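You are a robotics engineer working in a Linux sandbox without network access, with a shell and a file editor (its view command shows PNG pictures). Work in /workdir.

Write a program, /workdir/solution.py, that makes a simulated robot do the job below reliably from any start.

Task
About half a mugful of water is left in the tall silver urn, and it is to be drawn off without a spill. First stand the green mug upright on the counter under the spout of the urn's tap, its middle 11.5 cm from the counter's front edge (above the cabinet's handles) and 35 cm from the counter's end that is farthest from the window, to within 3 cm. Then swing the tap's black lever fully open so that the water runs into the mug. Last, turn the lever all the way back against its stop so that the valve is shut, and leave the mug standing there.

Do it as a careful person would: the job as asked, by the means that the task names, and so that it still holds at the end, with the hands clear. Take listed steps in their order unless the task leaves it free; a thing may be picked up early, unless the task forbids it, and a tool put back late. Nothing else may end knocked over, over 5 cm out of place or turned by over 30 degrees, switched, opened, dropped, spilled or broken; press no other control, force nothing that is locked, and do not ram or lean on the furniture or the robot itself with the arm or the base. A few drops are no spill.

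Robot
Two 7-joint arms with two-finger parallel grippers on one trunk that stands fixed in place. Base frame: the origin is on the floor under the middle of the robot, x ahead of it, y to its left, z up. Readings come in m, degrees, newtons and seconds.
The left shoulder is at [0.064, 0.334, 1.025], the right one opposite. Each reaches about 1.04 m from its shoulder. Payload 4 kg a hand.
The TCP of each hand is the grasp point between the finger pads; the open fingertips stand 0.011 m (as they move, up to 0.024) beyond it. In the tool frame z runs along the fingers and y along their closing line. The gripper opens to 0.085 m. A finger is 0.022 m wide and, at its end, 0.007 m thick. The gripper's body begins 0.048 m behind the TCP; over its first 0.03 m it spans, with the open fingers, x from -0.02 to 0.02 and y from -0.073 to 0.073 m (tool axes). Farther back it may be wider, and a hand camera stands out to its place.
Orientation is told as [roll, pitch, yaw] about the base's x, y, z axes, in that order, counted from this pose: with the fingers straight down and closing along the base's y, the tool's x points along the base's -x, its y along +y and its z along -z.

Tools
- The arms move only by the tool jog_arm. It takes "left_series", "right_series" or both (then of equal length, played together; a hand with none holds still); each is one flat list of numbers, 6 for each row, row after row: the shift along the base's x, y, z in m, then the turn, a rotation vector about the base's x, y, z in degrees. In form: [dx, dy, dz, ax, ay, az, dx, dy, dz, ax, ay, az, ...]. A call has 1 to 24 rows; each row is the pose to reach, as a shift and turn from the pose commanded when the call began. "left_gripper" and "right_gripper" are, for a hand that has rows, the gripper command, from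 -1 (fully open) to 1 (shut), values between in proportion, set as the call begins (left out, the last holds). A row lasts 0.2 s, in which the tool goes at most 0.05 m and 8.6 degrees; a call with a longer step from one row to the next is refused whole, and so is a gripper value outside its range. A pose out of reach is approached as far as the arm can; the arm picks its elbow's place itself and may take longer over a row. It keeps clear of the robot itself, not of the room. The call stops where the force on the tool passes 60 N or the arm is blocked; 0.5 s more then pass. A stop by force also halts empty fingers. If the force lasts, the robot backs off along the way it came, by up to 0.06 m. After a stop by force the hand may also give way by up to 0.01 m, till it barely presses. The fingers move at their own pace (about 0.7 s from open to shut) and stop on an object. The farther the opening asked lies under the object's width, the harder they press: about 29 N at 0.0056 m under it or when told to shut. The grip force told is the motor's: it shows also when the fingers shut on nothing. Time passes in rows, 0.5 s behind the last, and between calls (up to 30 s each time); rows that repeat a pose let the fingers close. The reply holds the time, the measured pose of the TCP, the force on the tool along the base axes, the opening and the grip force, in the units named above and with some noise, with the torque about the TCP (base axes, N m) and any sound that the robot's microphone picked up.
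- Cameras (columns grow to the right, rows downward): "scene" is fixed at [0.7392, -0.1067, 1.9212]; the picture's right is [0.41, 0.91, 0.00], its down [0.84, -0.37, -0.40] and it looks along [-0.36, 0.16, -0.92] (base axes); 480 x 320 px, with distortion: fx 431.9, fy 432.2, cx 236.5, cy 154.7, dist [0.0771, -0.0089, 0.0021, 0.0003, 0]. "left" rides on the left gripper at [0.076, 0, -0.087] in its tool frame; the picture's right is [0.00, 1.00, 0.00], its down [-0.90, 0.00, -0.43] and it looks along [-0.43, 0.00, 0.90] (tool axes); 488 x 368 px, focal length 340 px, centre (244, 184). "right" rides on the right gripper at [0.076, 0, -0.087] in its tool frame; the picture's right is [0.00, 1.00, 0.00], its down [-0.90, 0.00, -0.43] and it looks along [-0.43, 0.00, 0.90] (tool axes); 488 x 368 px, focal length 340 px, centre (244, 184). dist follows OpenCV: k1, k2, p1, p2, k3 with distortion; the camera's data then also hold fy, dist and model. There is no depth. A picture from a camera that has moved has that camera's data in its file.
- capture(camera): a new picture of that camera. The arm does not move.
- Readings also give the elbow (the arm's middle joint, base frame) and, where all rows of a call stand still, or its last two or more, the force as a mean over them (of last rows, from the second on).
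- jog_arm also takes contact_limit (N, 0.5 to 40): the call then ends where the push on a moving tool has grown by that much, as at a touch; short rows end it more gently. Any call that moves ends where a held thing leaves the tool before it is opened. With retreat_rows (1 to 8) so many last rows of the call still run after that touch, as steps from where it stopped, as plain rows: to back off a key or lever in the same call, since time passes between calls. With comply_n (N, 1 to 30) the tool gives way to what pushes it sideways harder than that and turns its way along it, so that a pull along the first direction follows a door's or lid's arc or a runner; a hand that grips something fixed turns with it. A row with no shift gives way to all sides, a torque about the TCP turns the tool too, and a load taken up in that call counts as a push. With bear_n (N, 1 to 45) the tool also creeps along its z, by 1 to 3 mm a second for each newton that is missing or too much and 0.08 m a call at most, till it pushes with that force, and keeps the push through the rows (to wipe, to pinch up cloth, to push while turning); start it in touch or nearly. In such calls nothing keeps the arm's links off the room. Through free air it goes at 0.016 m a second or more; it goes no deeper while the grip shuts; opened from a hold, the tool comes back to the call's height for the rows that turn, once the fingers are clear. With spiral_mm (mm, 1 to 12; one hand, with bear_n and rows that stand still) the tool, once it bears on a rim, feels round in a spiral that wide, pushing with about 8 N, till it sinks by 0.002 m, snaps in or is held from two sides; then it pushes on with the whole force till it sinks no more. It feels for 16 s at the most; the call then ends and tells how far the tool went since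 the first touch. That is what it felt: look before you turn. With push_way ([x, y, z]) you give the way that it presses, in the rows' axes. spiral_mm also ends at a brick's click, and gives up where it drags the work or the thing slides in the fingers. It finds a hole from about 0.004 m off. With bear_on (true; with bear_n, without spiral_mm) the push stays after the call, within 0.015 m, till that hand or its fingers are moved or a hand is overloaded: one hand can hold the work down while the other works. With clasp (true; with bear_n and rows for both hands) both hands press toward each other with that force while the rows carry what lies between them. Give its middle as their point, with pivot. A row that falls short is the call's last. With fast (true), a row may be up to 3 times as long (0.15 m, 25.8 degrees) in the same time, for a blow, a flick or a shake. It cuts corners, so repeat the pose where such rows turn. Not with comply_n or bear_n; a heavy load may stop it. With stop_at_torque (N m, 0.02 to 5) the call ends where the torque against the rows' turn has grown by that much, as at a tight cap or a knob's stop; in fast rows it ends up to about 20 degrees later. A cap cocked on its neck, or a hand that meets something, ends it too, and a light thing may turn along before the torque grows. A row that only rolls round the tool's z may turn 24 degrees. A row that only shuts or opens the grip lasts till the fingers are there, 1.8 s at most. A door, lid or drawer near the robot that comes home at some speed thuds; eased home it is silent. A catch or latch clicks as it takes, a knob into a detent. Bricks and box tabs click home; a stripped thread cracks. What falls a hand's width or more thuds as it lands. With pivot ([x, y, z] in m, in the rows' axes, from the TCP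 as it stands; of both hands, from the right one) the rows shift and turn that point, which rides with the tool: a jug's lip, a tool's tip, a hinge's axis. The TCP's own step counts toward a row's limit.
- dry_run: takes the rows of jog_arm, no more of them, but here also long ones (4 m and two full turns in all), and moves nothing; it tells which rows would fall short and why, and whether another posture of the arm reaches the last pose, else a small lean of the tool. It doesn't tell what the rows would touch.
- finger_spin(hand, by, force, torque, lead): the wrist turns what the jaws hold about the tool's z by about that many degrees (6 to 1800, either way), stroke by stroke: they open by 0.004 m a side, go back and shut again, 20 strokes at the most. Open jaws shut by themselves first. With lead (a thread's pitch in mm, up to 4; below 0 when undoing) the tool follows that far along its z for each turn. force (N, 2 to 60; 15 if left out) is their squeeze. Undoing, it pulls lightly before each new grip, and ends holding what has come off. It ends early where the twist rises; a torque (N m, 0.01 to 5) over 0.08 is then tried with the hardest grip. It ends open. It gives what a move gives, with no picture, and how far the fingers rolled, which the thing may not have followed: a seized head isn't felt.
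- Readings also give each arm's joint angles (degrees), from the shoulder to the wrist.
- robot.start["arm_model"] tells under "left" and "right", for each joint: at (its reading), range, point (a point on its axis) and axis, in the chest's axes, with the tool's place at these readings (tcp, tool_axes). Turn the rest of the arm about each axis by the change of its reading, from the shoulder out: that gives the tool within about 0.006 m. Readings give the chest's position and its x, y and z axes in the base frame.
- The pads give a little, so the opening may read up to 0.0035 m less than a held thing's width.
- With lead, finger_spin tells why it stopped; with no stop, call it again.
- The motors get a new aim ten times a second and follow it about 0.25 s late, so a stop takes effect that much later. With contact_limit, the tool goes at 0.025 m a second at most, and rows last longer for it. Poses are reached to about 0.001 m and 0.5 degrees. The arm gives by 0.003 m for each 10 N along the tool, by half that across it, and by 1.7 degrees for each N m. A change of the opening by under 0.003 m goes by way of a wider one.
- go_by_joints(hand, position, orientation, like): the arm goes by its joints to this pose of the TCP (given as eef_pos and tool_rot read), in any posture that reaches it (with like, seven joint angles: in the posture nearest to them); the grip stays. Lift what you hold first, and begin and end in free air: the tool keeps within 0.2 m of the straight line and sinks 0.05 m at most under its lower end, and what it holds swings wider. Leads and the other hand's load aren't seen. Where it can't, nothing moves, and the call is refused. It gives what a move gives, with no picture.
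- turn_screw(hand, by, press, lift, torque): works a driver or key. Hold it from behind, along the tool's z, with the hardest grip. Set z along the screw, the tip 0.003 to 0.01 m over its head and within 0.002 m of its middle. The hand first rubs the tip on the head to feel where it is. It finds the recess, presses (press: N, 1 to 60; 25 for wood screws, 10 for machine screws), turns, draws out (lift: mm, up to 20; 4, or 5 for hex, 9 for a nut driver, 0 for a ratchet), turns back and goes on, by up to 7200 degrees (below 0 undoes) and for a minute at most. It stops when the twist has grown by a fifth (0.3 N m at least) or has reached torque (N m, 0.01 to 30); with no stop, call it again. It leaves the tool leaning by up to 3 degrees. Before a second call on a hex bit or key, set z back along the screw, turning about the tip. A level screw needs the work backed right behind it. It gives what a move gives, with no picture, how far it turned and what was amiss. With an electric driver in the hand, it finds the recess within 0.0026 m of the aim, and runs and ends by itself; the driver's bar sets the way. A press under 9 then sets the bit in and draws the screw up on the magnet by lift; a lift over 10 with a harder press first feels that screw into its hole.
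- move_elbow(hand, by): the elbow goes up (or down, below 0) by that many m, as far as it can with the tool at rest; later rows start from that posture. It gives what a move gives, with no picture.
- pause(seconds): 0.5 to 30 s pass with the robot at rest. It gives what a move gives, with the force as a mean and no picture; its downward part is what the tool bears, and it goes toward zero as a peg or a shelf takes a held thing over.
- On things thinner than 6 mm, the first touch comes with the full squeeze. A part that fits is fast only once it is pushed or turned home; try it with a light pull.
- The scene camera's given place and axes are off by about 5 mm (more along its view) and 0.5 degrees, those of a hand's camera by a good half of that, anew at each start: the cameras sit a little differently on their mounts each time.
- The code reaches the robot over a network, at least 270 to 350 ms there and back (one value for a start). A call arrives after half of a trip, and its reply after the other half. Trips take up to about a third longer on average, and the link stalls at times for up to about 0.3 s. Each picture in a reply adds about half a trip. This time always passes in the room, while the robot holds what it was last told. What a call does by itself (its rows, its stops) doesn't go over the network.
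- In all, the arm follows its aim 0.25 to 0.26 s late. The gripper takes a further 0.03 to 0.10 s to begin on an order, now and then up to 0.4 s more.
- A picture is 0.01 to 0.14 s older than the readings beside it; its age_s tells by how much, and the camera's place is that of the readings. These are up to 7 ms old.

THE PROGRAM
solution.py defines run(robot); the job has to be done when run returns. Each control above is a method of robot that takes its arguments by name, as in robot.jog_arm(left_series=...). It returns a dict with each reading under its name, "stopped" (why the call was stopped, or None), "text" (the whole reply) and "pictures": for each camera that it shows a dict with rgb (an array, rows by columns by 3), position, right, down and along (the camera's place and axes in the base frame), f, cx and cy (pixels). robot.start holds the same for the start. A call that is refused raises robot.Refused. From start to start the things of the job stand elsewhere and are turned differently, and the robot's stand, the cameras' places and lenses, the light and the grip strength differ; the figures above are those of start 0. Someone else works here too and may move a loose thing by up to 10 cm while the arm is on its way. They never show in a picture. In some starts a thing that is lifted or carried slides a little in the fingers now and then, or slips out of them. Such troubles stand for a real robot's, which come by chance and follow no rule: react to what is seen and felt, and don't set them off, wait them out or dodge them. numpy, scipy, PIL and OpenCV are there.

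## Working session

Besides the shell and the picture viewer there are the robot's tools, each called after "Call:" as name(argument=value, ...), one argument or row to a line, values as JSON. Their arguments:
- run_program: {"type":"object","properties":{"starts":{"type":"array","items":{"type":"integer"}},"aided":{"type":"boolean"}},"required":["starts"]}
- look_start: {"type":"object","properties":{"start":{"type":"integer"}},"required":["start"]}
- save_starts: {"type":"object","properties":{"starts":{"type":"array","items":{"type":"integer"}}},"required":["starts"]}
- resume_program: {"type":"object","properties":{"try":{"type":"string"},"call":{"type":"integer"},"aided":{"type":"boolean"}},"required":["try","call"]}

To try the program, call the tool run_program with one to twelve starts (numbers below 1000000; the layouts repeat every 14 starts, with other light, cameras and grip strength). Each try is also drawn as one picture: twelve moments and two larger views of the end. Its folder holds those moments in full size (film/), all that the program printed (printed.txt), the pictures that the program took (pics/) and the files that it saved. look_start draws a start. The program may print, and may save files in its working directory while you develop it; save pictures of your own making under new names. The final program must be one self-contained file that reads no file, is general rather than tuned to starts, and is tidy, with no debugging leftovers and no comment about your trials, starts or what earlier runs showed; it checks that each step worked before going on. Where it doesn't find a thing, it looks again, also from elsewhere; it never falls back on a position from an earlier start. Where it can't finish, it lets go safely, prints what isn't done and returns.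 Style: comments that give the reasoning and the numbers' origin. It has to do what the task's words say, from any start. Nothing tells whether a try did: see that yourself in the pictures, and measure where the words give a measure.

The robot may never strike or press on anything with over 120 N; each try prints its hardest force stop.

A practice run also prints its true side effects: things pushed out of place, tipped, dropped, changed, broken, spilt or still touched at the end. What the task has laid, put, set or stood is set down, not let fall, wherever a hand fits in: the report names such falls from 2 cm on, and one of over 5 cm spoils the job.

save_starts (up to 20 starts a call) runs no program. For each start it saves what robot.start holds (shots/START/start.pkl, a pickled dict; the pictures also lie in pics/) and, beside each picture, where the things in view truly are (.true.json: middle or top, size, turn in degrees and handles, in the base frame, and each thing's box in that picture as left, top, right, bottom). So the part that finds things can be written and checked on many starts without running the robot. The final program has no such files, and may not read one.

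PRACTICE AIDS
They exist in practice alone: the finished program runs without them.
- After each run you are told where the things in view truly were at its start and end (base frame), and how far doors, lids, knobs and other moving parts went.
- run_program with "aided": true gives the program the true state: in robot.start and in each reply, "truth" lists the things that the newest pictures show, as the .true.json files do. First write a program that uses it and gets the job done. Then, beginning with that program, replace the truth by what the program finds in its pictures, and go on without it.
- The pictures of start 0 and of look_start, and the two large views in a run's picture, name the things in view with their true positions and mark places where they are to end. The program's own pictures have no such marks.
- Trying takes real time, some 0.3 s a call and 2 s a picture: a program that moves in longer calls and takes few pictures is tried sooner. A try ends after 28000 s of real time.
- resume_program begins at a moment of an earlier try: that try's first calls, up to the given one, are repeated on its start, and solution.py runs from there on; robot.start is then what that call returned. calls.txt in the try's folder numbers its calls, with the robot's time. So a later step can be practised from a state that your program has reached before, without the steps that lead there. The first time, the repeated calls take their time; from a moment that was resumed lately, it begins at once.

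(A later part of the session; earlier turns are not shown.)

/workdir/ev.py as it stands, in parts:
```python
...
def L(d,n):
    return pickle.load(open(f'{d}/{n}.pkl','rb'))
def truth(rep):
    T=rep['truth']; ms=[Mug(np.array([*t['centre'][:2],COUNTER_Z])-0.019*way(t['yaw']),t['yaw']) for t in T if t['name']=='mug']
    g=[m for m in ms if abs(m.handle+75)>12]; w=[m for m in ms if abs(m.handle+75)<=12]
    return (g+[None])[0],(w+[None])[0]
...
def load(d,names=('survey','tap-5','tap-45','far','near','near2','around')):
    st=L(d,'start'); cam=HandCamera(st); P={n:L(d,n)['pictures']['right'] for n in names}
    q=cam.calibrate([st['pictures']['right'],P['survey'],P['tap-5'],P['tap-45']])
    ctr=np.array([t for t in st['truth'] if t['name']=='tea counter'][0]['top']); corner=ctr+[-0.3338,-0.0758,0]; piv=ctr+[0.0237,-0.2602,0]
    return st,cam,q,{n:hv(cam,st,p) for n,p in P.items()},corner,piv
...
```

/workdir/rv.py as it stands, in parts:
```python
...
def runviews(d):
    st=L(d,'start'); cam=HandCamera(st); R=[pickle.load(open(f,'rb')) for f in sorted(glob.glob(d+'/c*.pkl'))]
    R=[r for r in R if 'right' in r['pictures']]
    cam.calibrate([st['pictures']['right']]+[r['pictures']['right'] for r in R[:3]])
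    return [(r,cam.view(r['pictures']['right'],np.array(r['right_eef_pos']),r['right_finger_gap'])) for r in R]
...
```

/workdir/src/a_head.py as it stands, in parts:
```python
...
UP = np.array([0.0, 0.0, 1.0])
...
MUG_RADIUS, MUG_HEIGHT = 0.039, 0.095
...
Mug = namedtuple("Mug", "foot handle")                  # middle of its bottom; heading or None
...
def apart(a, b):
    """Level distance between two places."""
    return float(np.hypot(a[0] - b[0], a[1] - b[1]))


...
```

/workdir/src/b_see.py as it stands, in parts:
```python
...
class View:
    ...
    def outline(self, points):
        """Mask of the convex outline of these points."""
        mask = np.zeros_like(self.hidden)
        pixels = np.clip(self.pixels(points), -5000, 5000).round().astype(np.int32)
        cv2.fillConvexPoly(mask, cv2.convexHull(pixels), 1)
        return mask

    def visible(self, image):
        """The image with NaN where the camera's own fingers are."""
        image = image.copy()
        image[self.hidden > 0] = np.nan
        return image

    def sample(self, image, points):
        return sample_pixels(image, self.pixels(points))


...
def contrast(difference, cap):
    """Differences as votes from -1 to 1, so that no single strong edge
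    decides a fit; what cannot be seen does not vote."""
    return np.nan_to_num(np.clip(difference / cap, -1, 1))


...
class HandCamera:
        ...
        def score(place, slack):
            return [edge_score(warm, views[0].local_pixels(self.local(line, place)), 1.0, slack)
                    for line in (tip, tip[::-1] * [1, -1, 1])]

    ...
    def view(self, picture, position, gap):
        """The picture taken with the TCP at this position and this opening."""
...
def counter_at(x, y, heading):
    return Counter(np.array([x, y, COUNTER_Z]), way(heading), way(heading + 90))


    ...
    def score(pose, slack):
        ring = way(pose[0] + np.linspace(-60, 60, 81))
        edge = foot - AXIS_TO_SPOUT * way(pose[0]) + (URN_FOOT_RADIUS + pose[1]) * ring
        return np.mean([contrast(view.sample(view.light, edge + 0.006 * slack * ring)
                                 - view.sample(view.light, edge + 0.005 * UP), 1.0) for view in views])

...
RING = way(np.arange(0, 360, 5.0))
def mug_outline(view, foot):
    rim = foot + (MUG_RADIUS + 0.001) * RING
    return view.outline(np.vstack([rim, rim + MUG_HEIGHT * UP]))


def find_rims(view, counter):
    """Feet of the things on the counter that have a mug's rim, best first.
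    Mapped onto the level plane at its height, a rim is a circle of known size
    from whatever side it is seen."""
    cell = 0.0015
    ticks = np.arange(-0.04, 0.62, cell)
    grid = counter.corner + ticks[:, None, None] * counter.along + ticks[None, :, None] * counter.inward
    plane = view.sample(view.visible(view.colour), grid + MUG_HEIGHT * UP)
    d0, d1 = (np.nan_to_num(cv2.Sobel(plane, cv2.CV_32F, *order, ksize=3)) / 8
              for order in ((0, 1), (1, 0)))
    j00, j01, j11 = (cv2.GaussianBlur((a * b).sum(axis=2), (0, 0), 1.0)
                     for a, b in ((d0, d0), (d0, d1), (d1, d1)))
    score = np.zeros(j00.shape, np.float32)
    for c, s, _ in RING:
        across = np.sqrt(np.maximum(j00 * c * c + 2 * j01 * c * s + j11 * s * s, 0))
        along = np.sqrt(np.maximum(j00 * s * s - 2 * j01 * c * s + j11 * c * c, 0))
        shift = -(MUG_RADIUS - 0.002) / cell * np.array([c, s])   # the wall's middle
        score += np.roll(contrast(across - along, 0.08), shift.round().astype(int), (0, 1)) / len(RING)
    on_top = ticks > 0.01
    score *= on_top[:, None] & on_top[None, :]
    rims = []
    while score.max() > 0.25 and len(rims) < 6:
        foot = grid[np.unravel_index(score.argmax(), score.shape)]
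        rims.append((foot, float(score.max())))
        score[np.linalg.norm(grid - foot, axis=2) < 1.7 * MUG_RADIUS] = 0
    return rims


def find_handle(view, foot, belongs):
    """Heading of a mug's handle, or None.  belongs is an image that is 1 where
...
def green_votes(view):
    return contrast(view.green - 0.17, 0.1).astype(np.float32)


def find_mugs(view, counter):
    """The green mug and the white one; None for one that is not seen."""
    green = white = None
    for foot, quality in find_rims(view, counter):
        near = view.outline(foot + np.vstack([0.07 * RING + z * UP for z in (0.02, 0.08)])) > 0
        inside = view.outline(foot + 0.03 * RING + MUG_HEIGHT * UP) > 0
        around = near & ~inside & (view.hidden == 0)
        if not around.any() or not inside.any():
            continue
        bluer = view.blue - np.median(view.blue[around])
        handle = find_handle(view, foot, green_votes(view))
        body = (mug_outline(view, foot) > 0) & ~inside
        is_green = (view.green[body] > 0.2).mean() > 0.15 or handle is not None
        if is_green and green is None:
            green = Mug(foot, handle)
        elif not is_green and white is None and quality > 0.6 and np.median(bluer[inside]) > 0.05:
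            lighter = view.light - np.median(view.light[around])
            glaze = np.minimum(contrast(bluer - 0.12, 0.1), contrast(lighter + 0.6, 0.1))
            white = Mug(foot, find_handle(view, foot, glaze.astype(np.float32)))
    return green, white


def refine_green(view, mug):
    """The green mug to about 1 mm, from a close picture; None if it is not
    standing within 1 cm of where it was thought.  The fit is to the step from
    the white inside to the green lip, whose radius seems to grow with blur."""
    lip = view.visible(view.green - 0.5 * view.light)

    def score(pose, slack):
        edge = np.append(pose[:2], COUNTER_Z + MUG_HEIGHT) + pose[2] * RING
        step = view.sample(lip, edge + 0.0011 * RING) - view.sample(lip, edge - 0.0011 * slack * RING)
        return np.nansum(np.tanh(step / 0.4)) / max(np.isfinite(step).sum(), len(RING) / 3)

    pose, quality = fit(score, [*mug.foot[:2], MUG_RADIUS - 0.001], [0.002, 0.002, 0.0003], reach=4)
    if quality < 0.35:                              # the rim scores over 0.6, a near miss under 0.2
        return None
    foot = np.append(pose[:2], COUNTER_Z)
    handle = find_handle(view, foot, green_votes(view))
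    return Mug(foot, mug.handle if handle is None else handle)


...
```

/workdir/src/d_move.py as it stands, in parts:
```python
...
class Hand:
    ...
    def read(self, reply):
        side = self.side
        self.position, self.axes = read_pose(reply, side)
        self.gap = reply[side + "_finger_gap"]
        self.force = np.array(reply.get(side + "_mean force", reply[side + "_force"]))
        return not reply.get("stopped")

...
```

```bash
cd /workdir && cat dev_tail.py && cat runs/014_start5/log.txt | cut -c1-220 | tail -40; ls runs/014_start5 runs/014_start5/pics; cat ev.py | head -40
```

```text
# ======== development harness
import pickle
_run = run
LOG = []
class _Proxy:
    def __init__(s, r): s._r = r; s.start = r.start; s.Refused = r.Refused; s.last = dict(r.start); s.n = 0
    def __getattr__(s, name):
        def call(**kw):
            import inspect
            rep = getattr(s._r, name)(**kw); s.n += 1
            who = '/'.join(f.function for f in inspect.stack()[1:7] if f.function not in ('jog', 'call', 'run', '_run', 'shoot', 'look'))
            if name == 'capture':
                pickle.dump({**s.last, **rep, 'who': who}, open('c%03d.pkl' % s.n, 'wb')); LOG.append('%d shot %s' % (s.n, who))
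            else:
                s.last = {k: v for k, v in rep.items() if k != 'pictures'}
                h = 'left' if 'left_series' in kw else 'right'
                LOG.append('%d t%.0f %s %s %s F%s gap %.4f J%s %s' % (s.n, rep['clock'], who, rep[h + '_eef_pos'], rep[h + '_tool_rot'], rep.get(h + '_mean force', rep[h + '_force']), rep[h + '_finger_gap'], np.round(rep[h + '_joint angles']).astype(int).tolist(), (rep['stopped'] or '')[:60]))
            return rep
        return call
def _spy(name):
    f = globals()[name]
    def g(*a, **k):
        r = f(*a, **k)
        with np.printoptions(precision=4, suppress=True): LOG.append('   %s -> %s' % (name, str(r).replace('array', '').replace('np.float64', '')))
        return r
    globals()[name] = g
for _n in ('refine_green', 'find_mugs', 'find_tap', 'lever_angle', 'plan_move', 'refine_counter'): _spy(_n)
if 'water_haze' in globals(): _spy('water_haze')
def run(robot):
    pickle.dump(dict(robot.start), open('start.pkl', 'wb'))
    try: _run(_Proxy(robot))
    finally: open('log.txt', 'w').write('\n'.join(LOG) + '\n')
1 t5 move/clear_arms/work [0.3594, 0.3295, 1.2247] [-0.1, -0.1, 0.0] F[-0.6, -0.5, -0.5] gap 0.0850 J[-65, 25, -107, 72, 26, 113, 148] 
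2 t7 move/clear_arms/work [0.2819, 0.516, 1.2231] [-0.2, -0.1, -0.1] F[0.3, 0.4, -0.6] gap 0.0850 J[-100, 32, -117, 74, 32, 118, 176] 
3 t10 move/clear_arms/work [0.3298, -0.2002, 1.2257] [0.2, -0.1, -89.9] F[0.7, 0.2, 0.4] gap 0.0851 J[28, 0, 2, 74, 0, 106, 64] 
4 t14 move/clear_arms/work [0.3305, -0.1998, 1.2241] [-0.2, 0.0, 179.8] F[0.5, -0.2, 0.1] gap 0.0851 J[26, 0, 1, 74, 0, 106, -26] 
5 shot look_from_scene/find_counter_and_tap/work/<module>
6 t17 move/travel/aim/aim_at_counter/find_counter_and_tap [0.4372, 0.0401, 1.3142] [0.0, 25.8, -158.8] F[-0.3, -0.8, -0.3] gap 0.0851 J[47, 21, -10, 36, 18, 101, -28] 
7 shot find_counter_and_tap/work/<module>
8 t20 move/travel/aim/aim_at_tap/find_counter_and_tap [0.407, -0.1416, 1.1513] [0.3, 55.4, 176.3] F[-0.2, 0.2, 0.3] gap 0.0851 J[33, -10, -27, 120, 57, 56, -93] 
9 shot find_counter_and_tap/work/<module>
10 t22 move/travel/aim/aim_at_tap/find_counter_and_tap [0.4472, -0.0519, 1.1539] [-0.3, 54.9, 135.7] F[-0.7, 0.0, -0.5] gap 0.0851 J[49, 30, -29, 75, 62, 108, -118] 
11 shot find_counter_and_tap/work/<module>
   refine_counter -> Counter(corner=([0.2039, 0.0334, 0.925 ]), along=([ 0.7071, -0.7071,  0.    ]), inward=([0.7071, 0.7071, 0.    ]))
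   find_tap -> Tap(foot=([ 0.5517, -0.155 ,  0.925 ]), outward=(155.375))
   find_mugs -> (Mug(foot=([0.4815, 0.2105, 0.925 ]), handle=-114.0), Mug(foot=([0.3786, 0.0482, 0.925 ]), handle=-78.0))
   plan_move -> [(([0.4815, 0.2105, 0.925 ]), 67.52421275852763), (([0.5645, 0.097 , 0.925 ]), 50.06219394988227), (([ 0.4972, -0.13  ,  0.925 ]), -19.785881284699155)]
12 t31 move/travel/take_mug/stand_mug/work [0.4537, 0.1412, 1.1041] [-0.1, 35.2, -112.6] F[-0.2, 0.3, -0.7] gap 0.0851 J[3, 35, -71, 81, 37, 52, -7] 
13 shot sees_mug/take_mug/stand_mug/work
   refine_green -> Mug(foot=([0.483 , 0.2098, 0.925 ]), handle=-116.0)
14 t33 move/take_mug/stand_mug/work [0.467, 0.1728, 1.0558] [0.0, 34.7, -112.6] F[-0.3, 0.4, -1.2] gap 0.0851 J[10, 40, -65, 81, 41, 47, -10] 
15 shot sees_mug/take_mug/stand_mug/work
   refine_green -> None
16 t36 grip/let_go/take_mug/stand_mug/work [0.4671, 0.1728, 1.056] [0.0, 34.8, -112.6] F[0.01, -0.01, -0.04] gap 0.0851 J[10, 40, -65, 81, 41, 47, -10] 
17 t39 move/back_off/let_go/take_mug/stand_mug [0.4519, 0.1358, 1.1138] [0.0, 34.8, -112.6] F[0.9, -0.7, -0.2] gap 0.0851 J[3, 35, -72, 80, 36, 54, -6] 
18 t42 move/travel/aim/aim_at_counter/survey [0.4444, 0.0375, 1.3137] [0.1, 26.0, -159.8] F[-0.6, 0.2, -0.3] gap 0.0851 J[32, 26, -52, 34, 44, 106, -37] 
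19 shot survey/stand_mug/work
   find_mugs -> (Mug(foot=([0.3754, 0.0451, 0.925 ]), handle=36.0), None)
   plan_move -> None
20 t45 grip/let_go/give_up [0.4447, 0.0373, 1.3135] [0.0, 26.0, -159.9] F[0.0, 0.1, -0.12] gap 0.0851 J[32, 26, -52, 35, 44, 106, -37] 
runs/014_start5:
c005.pkl
c007.pkl
c009.pkl
c011.pkl
c013.pkl
c015.pkl
c019.pkl
calls.txt
film
film.png
log.txt
pics
printed.txt
solution.py
start.pkl

runs/014_start5/pics:
000_left.json
000_left.png
000_right.json
000_right.png
000_scene.json
000_scene.png
007_scene.json
007_scene.png
009_right.json
009_right.png
012_right.json
012_right.png
014_right.json
014_right.png
017_right.json
017_right.png
019_right.json
019_right.png
024_right.json
024_right.png
import pickle,glob,time,sys,os
exec(open('src/a_head.py').read()+open('src/b_see.py').read())
np.set_printoptions(precision=1,suppress=True,linewidth=200)
def L(d,n):
    return pickle.load(open(f'{d}/{n}.pkl','rb'))
def truth(rep):
    T=rep['truth']; ms=[Mug(np.array([*t['centre'][:2],COUNTER_Z])-0.019*way(t['yaw']),t['yaw']) for t in T if t['name']=='mug']
    g=[m for m in ms if abs(m.handle+75)>12]; w=[m for m in ms if abs(m.handle+75)<=12]
    return (g+[None])[0],(w+[None])[0]
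def err(m,t): return None if m is None else ((m.foot-t.foot)[:2]*1000, None if m.handle is None else round(wrap(m.handle-t.handle)))
def hv(cam,st,pic,gap=0.0853):
    p,R=read_pose(st,'right'); off=np.array(st['pictures']['right']['position'])-p-R@CAMERA_IN_TOOL
    v=View(pic); Rn=v.axes.T@cam.turn
    return cam.view(pic,v.eye-off-Rn@CAMERA_IN_TOOL,gap)
def load(d,names=('survey','tap-5','tap-45','far','near','near2','around')):
    st=L(d,'start'); cam=HandCamera(st); P={n:L(d,n)['pictures']['right'] for n in names}
    q=cam.calibrate([st['pictures']['right'],P['survey'],P['tap-5'],P['tap-45']])
    ctr=np.array([t for t in st['truth'] if t['name']=='tea counter'][0]['top']); corner=ctr+[-0.3338,-0.0758,0]; piv=ctr+[0.0237,-0.2602,0]
    return st,cam,q,{n:hv(cam,st,p) for n,p in P.items()},corner,piv
if __name__=='__main__':
  for d in sorted(glob.glob('runs/007*')+glob.glob('runs/008*')):
    t0=time.time(); st,cam,q,V,corner,piv=load(d)
    print(d,'cal',(cam.place-CAMERA_IN_TOOL)*1000,q,end='')
    sv=View(st['pictures']['scene']); c0=search_counter(sv)
    c=refine_counter(V['survey'],c0)
    print('  counter',round(heading_of(c.along),1),'place uv',(stated_place(c)-stated_place(counter_at(*corner[:2],-45)))@np.array([c.along,c.inward]).T*1000)
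    tap=find_tap([V['tap-5'],V['tap-45']],c); print('  tap',tap and ((tap.foot-piv)*1000,tap.outward,round(find_outward([V['tap-5'],V['tap-45']],tap.foot,150)[1],2),[round(lever_score(V[n],tap,0,1),2) for n in ('tap-5','tap-45')],lever_angle(V['tap-5'],tap),lever_angle(V['tap-45'],tap)))
    G,W=truth(L(d,'survey'))
    g,w=find_mugs(V['survey'],c); print('  ',err(g,G),err(w,W),end=' | ')
    for n in ('far','near2','around'):
        G,_=truth(L(d,n)); r=refine_green(V[n],G._replace(foot=np.array([*(G.foot[:2]+0.003),COUNTER_Z]),handle=None))
        print(n,err(r,G),end=' ')
    print('  time',round(time.time()-t0,1))
```

```bash
cd /workdir && python -c "
from PIL import Image
ims=[Image.open('runs/014_start5/pics/%s_right.png'%n) for n in ('009','017','019','024')]
W,H=ims[0].size
m=Image.new('RGB',(W*2,H*2))
for i,im in enumerate(ims): m.paste(im,((i%2)*W,(i//2)*H))
m=m.resize((int(W*2*1.4),int(H*2*1.4)),Image.LANCZOS); m.save('v/s5.png')
import pickle
for n in (7,13,15,19):
    r=pickle.load(open('runs/014_start5/c%03d.pkl'%n,'rb'))
    print(n,[(t['name'],t.get('centre'),t.get('yaw')) for t in r['truth'] if 'mug' in t['name']])
"
```

```text
7 [('mug', [0.475, 0.194, 0.972], -115.0), ('mug', [0.385, 0.025, 0.972], -75.0)]
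13 [('mug', [0.475, 0.194, 0.972], -115.0), ('mug', [0.385, 0.025, 0.972], -75.0)]
15 [('mug', [0.451, 0.127, 0.972], -115.0), ('mug', [0.385, 0.025, 0.972], -75.0)]
19 [('mug', [0.451, 0.127, 0.972], -115.0), ('mug', [0.385, 0.025, 0.972], -75.0)]
```

View /workdir/v/s5.png

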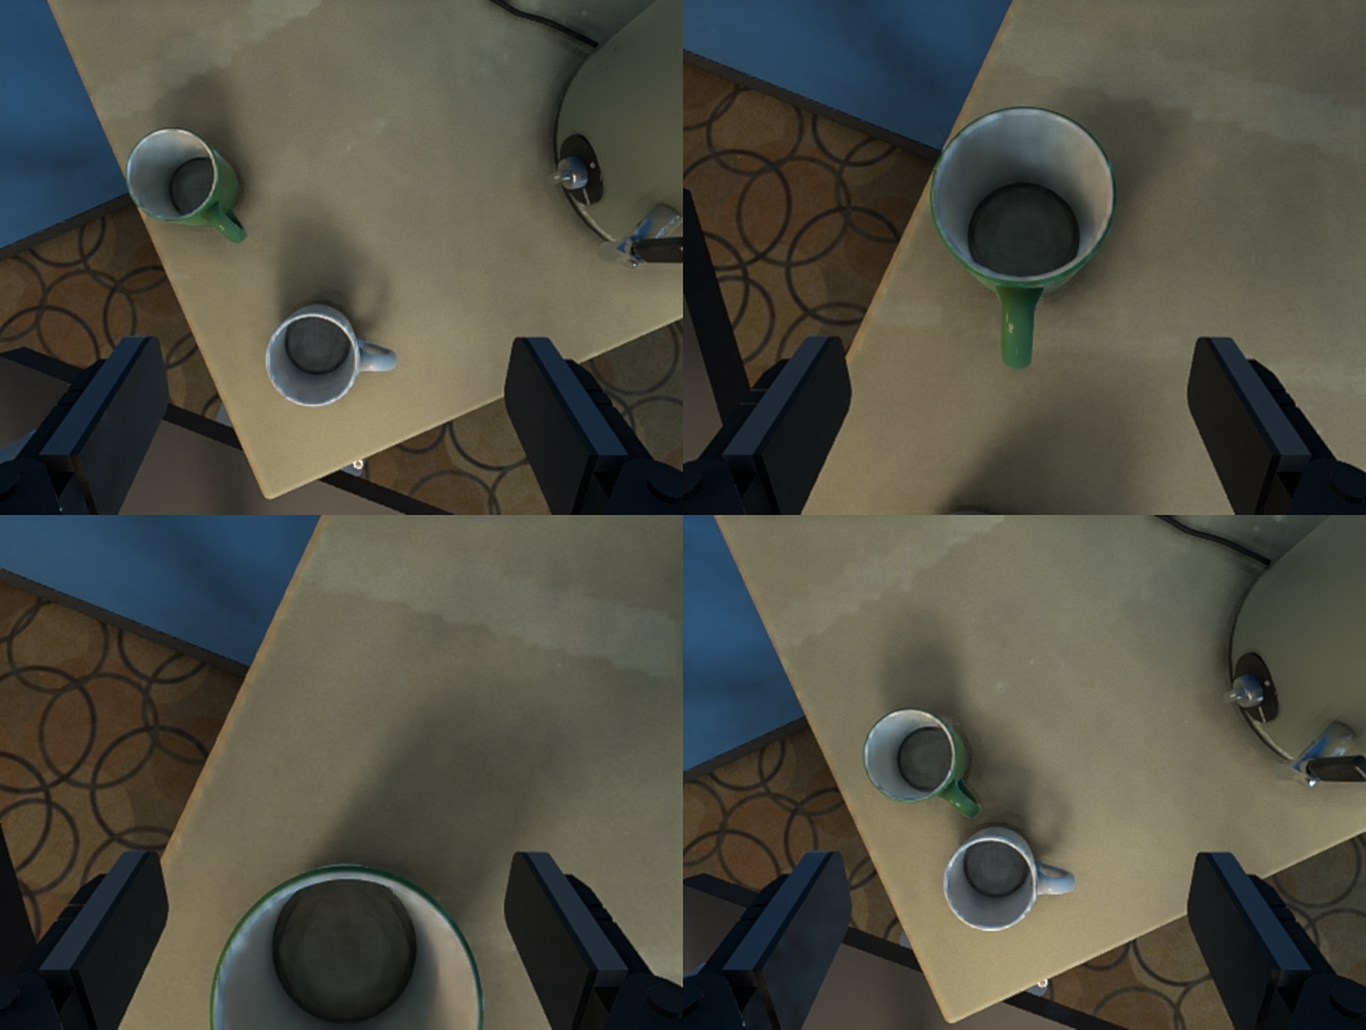

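```bash
cd /workdir && cat rv.py; ls runs | tr '\n' ' '; cat > cls.py <<'EOF'
from ev import *
from rv import runviews
import inspect
print(inspect.signature(runviews))
EOF
python cls.py
```

```text
exec(open('ev.py').read().split("if __name__")[0])
def runviews(d):
    st=L(d,'start'); cam=HandCamera(st); R=[pickle.load(open(f,'rb')) for f in sorted(glob.glob(d+'/c*.pkl'))]
    R=[r for r in R if 'right' in r['pictures']]
    cam.calibrate([st['pictures']['right']]+[r['pictures']['right'] for r in R[:3]])
    return [(r,cam.view(r['pictures']['right'],np.array(r['right_eef_pos']),r['right_finger_gap'])) for r in R]
np.set_printoptions(precision=2)
002_start0 003_start0 004_start0 005_start0 005_start1 005_start3 006_start0 006_start6 007_start11 007_start12 007_start18 007_start2 007_start27 007_start5 007_start7 007_start9 008_start10 008_start13 008_start4 008_start8 009_start0 009_start3 009_start6 009_start9 010_start9 011_start9 012_start9 013_start9 014_start1 014_start10 014_start11 014_start12 014_start13 014_start14 014_start2 014_start4 014_start5 014_start7 014_start8 014_start9 (d)
```

```bash
cd /workdir && cat > cls.py <<'EOF'
from ev import *
from rv import runviews
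def data():
    for d in sorted(glob.glob('runs/007*')+glob.glob('runs/008*')):
        st,cam,q,V,corner,piv=load(d)
        yield d,V['survey'],L(d,'survey'),counter_at(*corner[:2],-45)
    for d in sorted(glob.glob('runs/009*')+glob.glob('runs/01[4-9]*')+glob.glob('runs/0[2-9]*')):
        if not os.path.exists(d+'/start.pkl'): continue
        RV=runviews(d); st=L(d,'start')
        if 'truth' not in st: continue
        ctr=np.array([t for t in st['truth'] if t['name']=='tea counter'][0]['top']); c=counter_at(*(ctr+[-0.325,-0.074,0])[:2],-45)
        for i,(r,v) in enumerate(RV):
            if i==0 or r['who'].startswith('survey'): yield d,v,r,c
def feats(view,foot):
    g=view.visible(view.green)
    radii=np.arange(MUG_RADIUS-0.003,MUG_RADIUS+0.0031,0.001)[:,None,None]
    lip=view.sample(g,foot+radii*RING+MUG_HEIGHT*UP)
    lip=np.nanmax(np.nan_to_num(lip,nan=-1),axis=0); seen=lip>-1
    inside = view.outline(foot + 0.03 * RING + MUG_HEIGHT * UP) > 0
    body = (mug_outline(view, foot) > 0) & ~inside
    return np.percentile(lip[seen],[25,50,75]),(view.green[body] > 0.2).mean()
if __name__=='__main__':
  for d,v,r,c in data():
    G,W=truth(r)
    out=[]
    for foot,q in find_rims(v,c):
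        k='G' if G and apart(G.foot,foot)<0.012 else 'W' if W and apart(W.foot,foot)<0.012 else '?'
        f=feats(v,foot); out.append('%s q%.2f lip%s b%.2f'%(k,q,f[0],f[1]))
    print(d[5:],' | '.join(sorted(out,reverse=True)))
EOF
python cls.py
```

```text
007_start11 W q1.00 lip[-0.01 -0.    0.  ] b0.00 | G q1.00 lip[0.05 0.11 0.16] b0.11 | ? q0.48 lip[-0.18 -0.14 -0.07] b0.00 | ? q0.46 lip[-0.19 -0.15 -0.09] b0.00 | ? q0.45 lip[-0.14 -0.12 -0.08] b0.00 | ? q0.41 lip[-0.    0.01  0.03] b0.00
007_start12 W q1.00 lip[-0.01  0.01  0.01] b0.00 | G q0.99 lip[0.08 0.14 0.37] b0.42 | ? q0.51 lip[-0.16 -0.12 -0.06] b0.00 | ? q0.47 lip[-0.12 -0.09 -0.06] b0.00 | ? q0.46 lip[-0.17 -0.13 -0.07] b0.00 | ? q0.41 lip[0.01 0.02 0.04] b0.00
007_start18 W q1.00 lip[-0.02  0.01  0.02] b0.00 | G q0.97 lip[0.05 0.11 0.29] b0.33 | ? q0.46 lip[-0.06 -0.05 -0.03] b0.00 | ? q0.44 lip[-0.15 -0.1  -0.05] b0.00 | ? q0.44 lip[-0.09 -0.06 -0.03] b0.00 | ? q0.40 lip[-0.05 -0.04 -0.03] b0.00
007_start2 W q1.00 lip[-0.01  0.01  0.01] b0.00 | G q1.00 lip[0.05 0.12 0.23] b0.25 | ? q0.48 lip[-0.14 -0.12 -0.08] b0.00 | ? q0.48 lip[-0.08 -0.08 -0.04] b0.00 | ? q0.38 lip[-0.    0.01  0.03] b0.00 | ? q0.36 lip[-0.2  -0.16 -0.1 ] b0.00
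007_start27 W q1.00 lip[0.01 0.02 0.04] b0.00 | G q0.97 lip[0.09 0.13 0.32] b0.34 | ? q0.52 lip[-0.11 -0.06  0.  ] b0.00 | ? q0.44 lip[-0.07 -0.02 -0.  ] b0.00 | ? q0.43 lip[-0.03 -0.02 -0.  ] b0.00 | ? q0.37 lip[0.09 0.09 0.11] b0.00
007_start5 W q1.00 lip[-0.03  0.    0.01] b0.00 | G q0.98 lip[0.06 0.11 0.3 ] b0.32 | ? q0.48 lip[-0.16 -0.12 -0.06] b0.02 | ? q0.48 lip[-0.11 -0.09 -0.06] b0.00 | ? q0.47 lip[-0.08 -0.08 -0.06] b0.00 | ? q0.41 lip[-0.07 -0.05  0.23] b0.17
007_start7 W q1.00 lip[-0.03  0.    0.01] b0.00 | G q0.98 lip[0.07 0.1  0.31] b0.33 | ? q0.56 lip[-0.15 -0.1  -0.05] b0.00 | ? q0.45 lip[-0.09 -0.06 -0.04] b0.00 | ? q0.38 lip[0.04 0.05 0.06] b0.00 | ? q0.38 lip[-0.05 -0.04 -0.03] b0.00
007_start9 W q1.00 lip[-0.03  0.06  0.07] b0.00 | G q0.97 lip[0.1  0.12 0.23] b0.36 | ? q0.47 lip[-0.04  0.01  0.06] b0.00 | ? q0.44 lip[0.01 0.04 0.06] b0.00 | ? q0.42 lip[-0.03  0.02  0.05] b0.00 | ? q0.39 lip[0.04 0.06 0.08] b0.00
008_start10 W q1.00 lip[-0.01  0.03  0.04] b0.00 | G q1.00 lip[0.1  0.13 0.33] b0.36 | ? q0.50 lip[-0.15 -0.1  -0.04] b0.00 | ? q0.44 lip[-0.1  -0.07 -0.04] b0.00 | ? q0.40 lip[-0.06 -0.05 -0.04] b0.00 | ? q0.39 lip[-0.12 -0.09 -0.05] b0.00
008_start13 W q1.00 lip[-0.02  0.02  0.03] b0.00 | G q0.98 lip[0.08 0.14 0.31] b0.32 | ? q0.48 lip[-0.15 -0.11 -0.05] b0.00 | ? q0.46 lip[-0.1  -0.07 -0.05] b0.00 | ? q0.44 lip[-0.14 -0.11 -0.06] b0.00 | ? q0.40 lip[-0.07 -0.06 -0.03] b0.00
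008_start4 W q1.00 lip[0.   0.02 0.03] b0.00 | G q0.97 lip[0.07 0.16 0.32] b0.35 | ? q0.44 lip[-0.05 -0.04 -0.02] b0.00 | ? q0.40 lip[-0.1  -0.05  0.02] b0.03 | ? q0.39 lip[0.07 0.07 0.09] b0.00 | ? q0.39 lip[-0.04 -0.04 -0.03] b0.00
008_start8 W q1.00 lip[0.01 0.02 0.03] b0.00 | G q1.00 lip[0.09 0.12 0.29] b0.37 | ? q0.48 lip[-0.    0.    0.03] b0.00 | ? q0.47 lip[-0.11 -0.06  0.  ] b0.00 | ? q0.44 lip[-0.11 -0.07 -0.03] b0.00 | ? q0.41 lip[-0.04 -0.03 -0.02] b0.00
009_start0 W q1.00 lip[-0.01  0.03  0.04] b0.00 | G q0.99 lip[0.07 0.13 0.38] b0.42 | ? q0.54 lip[-0.11 -0.05  0.  ] b0.06 | ? q0.41 lip[-0.06 -0.06 -0.06] b0.00 | ? q0.38 lip[-0.05 -0.01  0.02] b0.03 | ? q0.37 lip[0.06 0.07 0.09] b0.00
009_start3 W q1.00 lip[-0.02  0.01  0.01] b0.00 | G q1.00 lip[0.12 0.16 0.25] b0.18 | ? q0.47 lip[-0.16 -0.11 -0.07] b0.00 | ? q0.42 lip[-0.1  -0.08  0.01] b0.00 | ? q0.42 lip[-0.06 -0.05  0.03] b0.00 | ? q0.41 lip[-0.1  -0.1  -0.09] b0.00
009_start6 W q1.00 lip[-0.01 -0.    0.02] b0.00 | G q1.00 lip[0.1  0.13 0.27] b0.32 | ? q0.49 lip[-0.11 -0.05 -0.  ] b0.00 | ? q0.41 lip[0.07 0.08 0.08] b0.00 | ? q0.40 lip[-0.04 -0.02 -0.  ] b0.00 | ? q0.37 lip[0.01 0.02 0.04] b0.00
009_start9 W q1.00 lip[-0.03  0.06  0.07] b0.00 | G q0.97 lip[0.1  0.12 0.26] b0.36 | ? q0.42 lip[-0.02  0.03  0.07] b0.00 | ? q0.41 lip[0.07 0.09 0.1 ] b0.00 | ? q0.39 lip[0.08 0.09 0.1 ] b0.00 | ? q0.38 lip[0.04 0.05 0.05] b0.00
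014_start1 W q1.00 lip[0.   0.02 0.03] b0.00 | G q0.98 lip[0.09 0.13 0.29] b0.37 | ? q0.45 lip[-0.12 -0.07 -0.01] b0.00 | ? q0.41 lip[-0.05 -0.05 -0.04] b0.00 | ? q0.38 lip[0.06 0.06 0.08] b0.00 | ? q0.35 lip[-0.01 -0.    0.03] b0.00
014_start1 W q1.00 lip[-0.01  0.02  0.03] b0.00 | G q1.00 lip[0.11 0.14 0.22] b0.18 | ? q0.43 lip[-0.13 -0.07 -0.01] b0.00 | ? q0.42 lip[-0.05 -0.05 -0.04] b0.00 | ? q0.37 lip[0.06 0.07 0.09] b0.00 | ? q0.34 lip[0.07 0.09 0.1 ] b0.00
014_start10 W q1.00 lip[0.01 0.03 0.04] b0.00 | G q1.00 lip[0.1  0.13 0.33] b0.36 | ? q0.45 lip[-0.14 -0.09 -0.04] b0.00 | ? q0.40 lip[-0.06 -0.05 -0.05] b0.00 | ? q0.39 lip[-0.05 -0.04 -0.03] b0.00 | ? q0.37 lip[0.04 0.05 0.08] b0.00
014_start11 W q1.00 lip[-0.01 -0.    0.  ] b0.00 | G q0.99 lip[0.05 0.09 0.18] b0.09 | ? q0.49 lip[-0.18 -0.14 -0.08] b0.00 | ? q0.38 lip[-0.08 -0.07 -0.02] b0.00 | ? q0.37 lip[-0.09 -0.08  0.01] b0.12 | ? q0.36 lip[-0.    0.01  0.03] b0.00
014_start12 W q1.00 lip[-0.01  0.    0.02] b0.00 | G q0.98 lip[0.07 0.14 0.39] b0.41 | ? q0.47 lip[-0.18 -0.12 -0.06] b0.00 | ? q0.38 lip[0.01 0.02 0.03] b0.00 | ? q0.37 lip[-0.12 -0.1  -0.06] b0.00 | ? q0.37 lip[-0.01  0.01  0.02] b0.00
014_start13 W q1.00 lip[-0.03  0.02  0.02] b0.00 | G q0.97 lip[0.07 0.12 0.31] b0.34 | ? q0.41 lip[-0.13 -0.09 -0.05] b0.00 | ? q0.40 lip[-0.07 -0.06 -0.03] b0.00 | ? q0.38 lip[-0.03 -0.02  0.04] b0.00 | ? q0.37 lip[0.04 0.04 0.07] b0.00
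014_start14 W q1.00 lip[0.02 0.03 0.04] b0.00 | G q1.00 lip[0.04 0.08 0.33] b0.40 | ? q0.51 lip[-0.11 -0.06 -0.01] b0.04 | ? q0.41 lip[-0.05 -0.05 -0.05] b0.00 | ? q0.38 lip[-0.04 -0.02  0.02] b0.02 | ? q0.37 lip[-0.    0.01  0.06] b0.00
014_start14 W q1.00 lip[0.02 0.02 0.03] b0.00 | G q0.97 lip[0.05 0.08 0.33] b0.46 | ? q0.44 lip[-0.13 -0.08 -0.02] b0.00 | ? q0.41 lip[-0.05 -0.05 -0.04] b0.00 | ? q0.39 lip[0.06 0.07 0.09] b0.00 | ? q0.36 lip[-0.02 -0.01  0.35] b0.18
014_start14 W q1.00 lip[0.01 0.02 0.03] b0.00 | G q0.98 lip[0.06 0.12 0.33] b0.46 | ? q0.44 lip[-0.13 -0.07 -0.02] b0.00 | ? q0.40 lip[-0.05 -0.05 -0.04] b0.00 | ? q0.39 lip[-0.02 -0.01  0.34] b0.17 | ? q0.37 lip[0.06 0.07 0.09] b0.00
014_start2 W q1.00 lip[-0.    0.01  0.01] b0.00 | G q1.00 lip[0.06 0.12 0.25] b0.26 | ? q0.48 lip[-0.09 -0.08 -0.03] b0.00 | ? q0.40 lip[-0.01 -0.    0.02] b0.00 | ? q0.39 lip[-0.07 -0.05  0.01] b0.00 | ? q0.34 lip[-0.03 -0.01 -0.  ] b0.00
014_start4 W q1.00 lip[0.01 0.02 0.03] b0.00 | G q1.00 lip[0.07 0.14 0.2 ] b0.32 | ? q0.47 lip[-0.05 -0.04 -0.02] b0.00 | ? q0.39 lip[-0.04 -0.03 -0.02] b0.00 | ? q0.38 lip[0.06 0.07 0.08] b0.00 | ? q0.38 lip[0.   0.01 0.04] b0.00
014_start4 W q1.00 lip[-0.01  0.02  0.03] b0.00 | G q0.98 lip[0.07 0.09 0.13] b0.08 | ? q0.47 lip[-0.12 -0.08 -0.01] b0.00 | ? q0.44 lip[-0.05 -0.04 -0.02] b0.00 | ? q0.39 lip[0.07 0.07 0.08] b0.00 | ? q0.39 lip[-0.04 -0.03 -0.02] b0.00
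014_start5 W q1.00 lip[-0.01  0.01  0.01] b0.00 | G q0.99 lip[0.05 0.14 0.31] b0.32 | ? q0.48 lip[-0.09 -0.08 -0.07] b0.00 | ? q0.45 lip[-0.13 -0.07 -0.01] b0.02 | ? q0.41 lip[-0.08 -0.06 -0.05] b0.00 | ? q0.38 lip[0.03 0.04 0.07] b0.00
014_start5 W q1.00 lip[-0.03  0.    0.01] b0.00 | G q1.00 lip[0.07 0.1  0.18] b0.16 | ? q0.49 lip[-0.09 -0.08 -0.07] b0.00 | ? q0.45 lip[-0.09 -0.08 -0.  ] b0.04 | ? q0.43 lip[-0.15 -0.11 -0.05] b0.00 | ? q0.41 lip[-0.08 -0.06 -0.04] b0.00Traceback (most recent call last):
  File "/workdir/cls.py", line 28, in <module>
    f=feats(v,foot); out.append('%s q%.2f lip%s b%.2f'%(k,q,f[0],f[1]))
  File "/workdir/cls.py", line 21, in feats
    return np.percentile(lip[seen],[25,50,75]),(view.green[body] > 0.2).mean()
           ~~~~~~~~~~~~~^^^^^^^^^^^^^^^^^^^^^^
    return _quantile_unchecked(
        a, q, axis, out, overwrite_input, method, keepdims, weights)
    return _ureduce(a,
                    func=_quantile_ureduce_func,
    ...<5 lines>...
                    overwrite_input=overwrite_input,
                    method=method)
    r = func(a, **kwargs)
    result = _quantile(arr,
                       quantiles=q,
    ...<2 lines>...
                       out=out,
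                       weights=wgt)
    slices_having_nans = np.isnan(arr[-1, ...])
                                  ~~~^^^^^^^^^
IndexError: index -1 is out of bounds for axis 0 with size 0
```

```bash
cd /workdir && python - <<'EOF'
import re
s=open('src/b_see.py').read()
old=s[s.index("def find_mugs(view, counter):"):s.index("def refine_green(view, mug):")]
new='''def lip_greenness(view, foot):
    """How much greener a rim's lip is than the counter round it.  The median
    round the lip is not misled by a green thing that stands beside it."""
    green, top = view.visible(view.green), foot + MUG_HEIGHT * UP
    radii = MUG_RADIUS + np.linspace(-0.003, 0.002, 6)[:, None, None]
    lip = np.fmax.reduce(view.sample(green, top + radii * RING))
    return np.nanmedian(lip) - np.nanmedian(view.sample(green, top + 2 * MUG_RADIUS * RING))


def find_mugs(view, counter):
    """The green mug and the white one; None for one that is not seen."""
    green = white = None
    rims = sorted(((lip_greenness(view, foot), foot) for foot in find_rims(view, counter)),
                  key=lambda rim: -rim[0])
    if rims and rims[0][0] > 0.04:
        foot = rims.pop(0)[1]
        green = Mug(foot, find_handle(view, foot, green_votes(view)))
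    if rims:
        foot = rims[-1][1]
        around = foot + 2 * MUG_RADIUS * RING + MUG_HEIGHT * UP
        bluer, lighter = (image - np.nanmedian(view.sample(view.visible(image), around))
                          for image in (view.blue, view.light))
        glaze = np.minimum(contrast(bluer - 0.12, 0.1), contrast(lighter + 0.6, 0.1))
        white = Mug(foot, find_handle(view, foot, glaze.astype(np.float32)))
    return green, white


'''
s=s.replace(old,new)
s=s.replace('''    while score.max() > 0.25 and len(rims) < 6:
        foot = grid[np.unravel_index(score.argmax(), score.shape)]
        rims.append((foot, float(score.max())))
        score[np.linalg.norm(grid - foot, axis=2) < 1.7 * MUG_RADIUS] = 0
    return rims''','''    while score.max() > 0.68 and len(rims) < 2:     # a rim scores over 0.9, the urn's curves 0.55
        rims.append(grid[np.unravel_index(score.argmax(), score.shape)])
        score[np.linalg.norm(grid - rims[-1], axis=2) < 1.7 * MUG_RADIUS] = 0
    return rims''')
open('src/b_see.py','w').write(s)
EOF
cat > cls2.py <<'EOF'
from cls import *
for d,v,r,c in data():
    G,W=truth(r)
    out=[]
    for foot in find_rims(v,c):
        k='G' if G and apart(G.foot,foot)<0.012 else 'W' if W and apart(W.foot,foot)<0.012 else '?'
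        out.append('%s %.3f'%(k,lip_greenness(v,foot)))
    g,w=find_mugs(v,c)
    print(d[5:],' | '.join(sorted(out,reverse=True)),G and err(g,G),W and err(w,W))
EOF
python cls2.py
```

```text
007_start11 W 0.086 | G 0.175 (array([-0.81,  0.41]), 1) (array([-0.93,  0.3 ]), 3)
007_start12 W 0.077 | G 0.186 (array([-0.26, -0.58]), 1) (array([-0.32,  0.91]), 3)
007_start18 W 0.056 | G 0.121 (array([-2.47, -2.07]), 1) (array([-4.86, -0.55]), 1)
007_start2 W 0.101 | G 0.202 (array([1.44, 3.08]), 1) (array([1.65, 2.88]), 3)
007_start27 W 0.028 | G 0.080 (array([ 1.89, -2.25]), -3) (array([-5.38, -0.03]), 1)
007_start5 W 0.075 | G 0.142 (array([-1.87, -0.71]), 1) (array([-3.92,  0.64]), 1)
007_start7 W 0.049 | G 0.117 (array([-1.1 ,  0.08]), 1) (array([-4.47,  0.06]), 1)
007_start9 W -0.044 | G 0.018 None (array([-1.74,  1.57]), 1)
008_start10 W 0.067 | G 0.124 (array([-2.13, -1.74]), 1) (array([-4.23,  0.94]), 1)
008_start13 W 0.075 | G 0.157 (array([0.83, 3.05]), 1) (array([-2.2 ,  1.03]), 1)
008_start4 W 0.045 | G 0.163 (array([ 0.71, -1.01]), -1) (array([-1.68,  2.64]), -1)
008_start8 W 0.046 | G 0.097 (array([-2.83,  1.38]), 1) (array([-2.62,  0.73]), 1)
009_start0 W 0.057 | G 0.150 (array([ 0.24, -1.76]), -1) (array([-2.49,  0.23]), 1)
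009_start3 W 0.096 | G 0.210 (array([-0.49, -0.24]), 1) (array([-2.64,  1.47]), 1)
009_start6 W 0.015 | G 0.086 (array([-0.46, -0.18]), 1) (array([-3.52,  2.34]), 1)
009_start9 W -0.010 | G 0.022 None (array([-1.43,  1.25]), 1)
014_start1 W 0.044 | G 0.118 (array([-2.  ,  1.43]), 1) (array([-1.55,  3.29]), -1)
014_start1 W 0.037 | G 0.137 (array([-2.31,  2.  ]), 3) (array([-0.49,  4.35]), 1)
014_start10 W 0.069 | G 0.124 (array([-2.88, -1.  ]), 1) (array([-4.97, -0.44]), 1)
014_start11 W 0.083 | G 0.152 (array([-2.61,  0.09]), 3) (array([-1.67, -1.08]), 5)
014_start12 W 0.073 | G 0.163 (array([ 3.24, -1.97]), -3) (array([-0.01,  2.71]), 3)
014_start13 W 0.080 | G 0.144 (array([0.09, 1.67]), 1) (array([-2.94,  1.77]), 1)
014_start14 W 0.052 | G 0.094 (array([-1.88,  0.37]), -1) (array([-2.49,  2.35]), -1)
014_start14 W 0.050 | G 0.096 (array([-3.34,  0.79]), 1) (array([-3.55,  1.29]), 1)
014_start14 W 0.042 | G 0.128 (array([-1.21,  0.79]), -1) (array([-0.37,  4.47]), -3)
014_start2 W 0.109 | G 0.193 (array([0.69, 1.7 ]), 1) (array([1.96, 2.56]), 3)
014_start4 W 0.048 | G 0.119 (array([2.09, 1.85]), -1) (array([-0.31,  3.38]), -3)
014_start4 W 0.050 | G 0.071 (array([ 5.3 , -0.68]), -6) (array([-4.55,  1.25]), 1)
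014_start5 W 0.079 | G 0.168 (array([-2.61,  0.03]), 1) (array([-2.55,  3.5 ]), -1)
014_start5 W 0.083 | G 0.130 (array([-4.07,  1.27]), 3) (array([-4.67,  1.38]), 1)
014_start7 W 0.051 | G 0.091 (array([-0.79,  1.88]), 3) (array([-3.09,  2.92]), -1)
014_start8 W 0.048 | G 0.110 (array([-3.58,  2.12]), 1) (array([-3.37,  1.47]), 1)
014_start9 W -0.002 | G 0.019 None (array([-2.49,  0.19]), 1)
```

```bash
cd /workdir && cat > cls2.py <<'EOF'
from cls import *
def lips(view,foot):
    green, top = view.visible(view.green), foot + MUG_HEIGHT * UP
    radii = MUG_RADIUS + np.linspace(-0.003, 0.002, 6)[:, None, None]
    lip = np.fmax.reduce(view.sample(green, top + radii * RING))
    return np.nanmean(lip),np.nanmedian(lip)
A={'W':[],'G':[]}
for d,v,r,c in data():
    G,W=truth(r)
    for foot in find_rims(v,c):
        k='G' if G and apart(G.foot,foot)<0.012 else 'W' if W and apart(W.foot,foot)<0.012 else '?'
        A[k].append(lips(v,foot))
for k in A: print(k,np.sort(np.array(A[k])[:,0]),'\n',np.sort(np.array(A[k])[:,1]))
B=[];C=[]
for d in sorted(glob.glob('runs/014*')):
    for r,v in runviews(d):
        if 'sees_mug' in r['who'] or 'look_at_tap' in r['who']:
            G,W=truth(r)
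            if G:
                g=refine_green(v,G)
                if g: B.append(lips(v,g.foot))
            if W:
                w=refine_green(v,W)
                if w: C.append(lips(v,w.foot))
B=np.array(B);print(len(B),np.sort(B[:,0])[:15],np.sort(B[:,1])[:15]); print('white passing refine_green',C)
EOF
python cls2.py
```

```text
W [-0.01 -0.01 -0.01 -0.01 -0.01 -0.   -0.   -0.   -0.   -0.   -0.   -0.   -0.    0.    0.    0.    0.01  0.01  0.01  0.01  0.01  0.01  0.01  0.01  0.01  0.02  0.02  0.02  0.02  0.02  0.02  0.02  0.02] 
 [-0.   -0.   -0.    0.    0.    0.    0.    0.    0.    0.    0.01  0.01  0.01  0.01  0.01  0.01  0.01  0.02  0.02  0.02  0.02  0.02  0.02  0.02  0.02  0.02  0.02  0.02  0.03  0.03  0.03  0.05  0.06]
G [0.08 0.11 0.12 0.12 0.12 0.12 0.13 0.14 0.14 0.14 0.15 0.15 0.16 0.16 0.16 0.16 0.17 0.17 0.17 0.17 0.17 0.17 0.17 0.18 0.18 0.18 0.18 0.19 0.2  0.2  0.21 0.21 0.21] 
 [0.08 0.08 0.08 0.08 0.08 0.09 0.1  0.1  0.1  0.11 0.11 0.11 0.11 0.11 0.11 0.12 0.12 0.12 0.12 0.12 0.12 0.12 0.12 0.13 0.13 0.13 0.13 0.13 0.13 0.14 0.14 0.16 0.16]
161 [0.1  0.1  0.11 0.11 0.11 0.12 0.12 0.12 0.12 0.13 0.14 0.15 0.15 0.16 0.17] [0.11 0.11 0.11 0.12 0.12 0.12 0.12 0.12 0.12 0.14 0.14 0.14 0.14 0.14 0.14]
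white passing refine_green [(np.float32(0.029570322), np.float32(0.027537726)), (np.float32(0.096753955), np.float32(0.099304214))]
```

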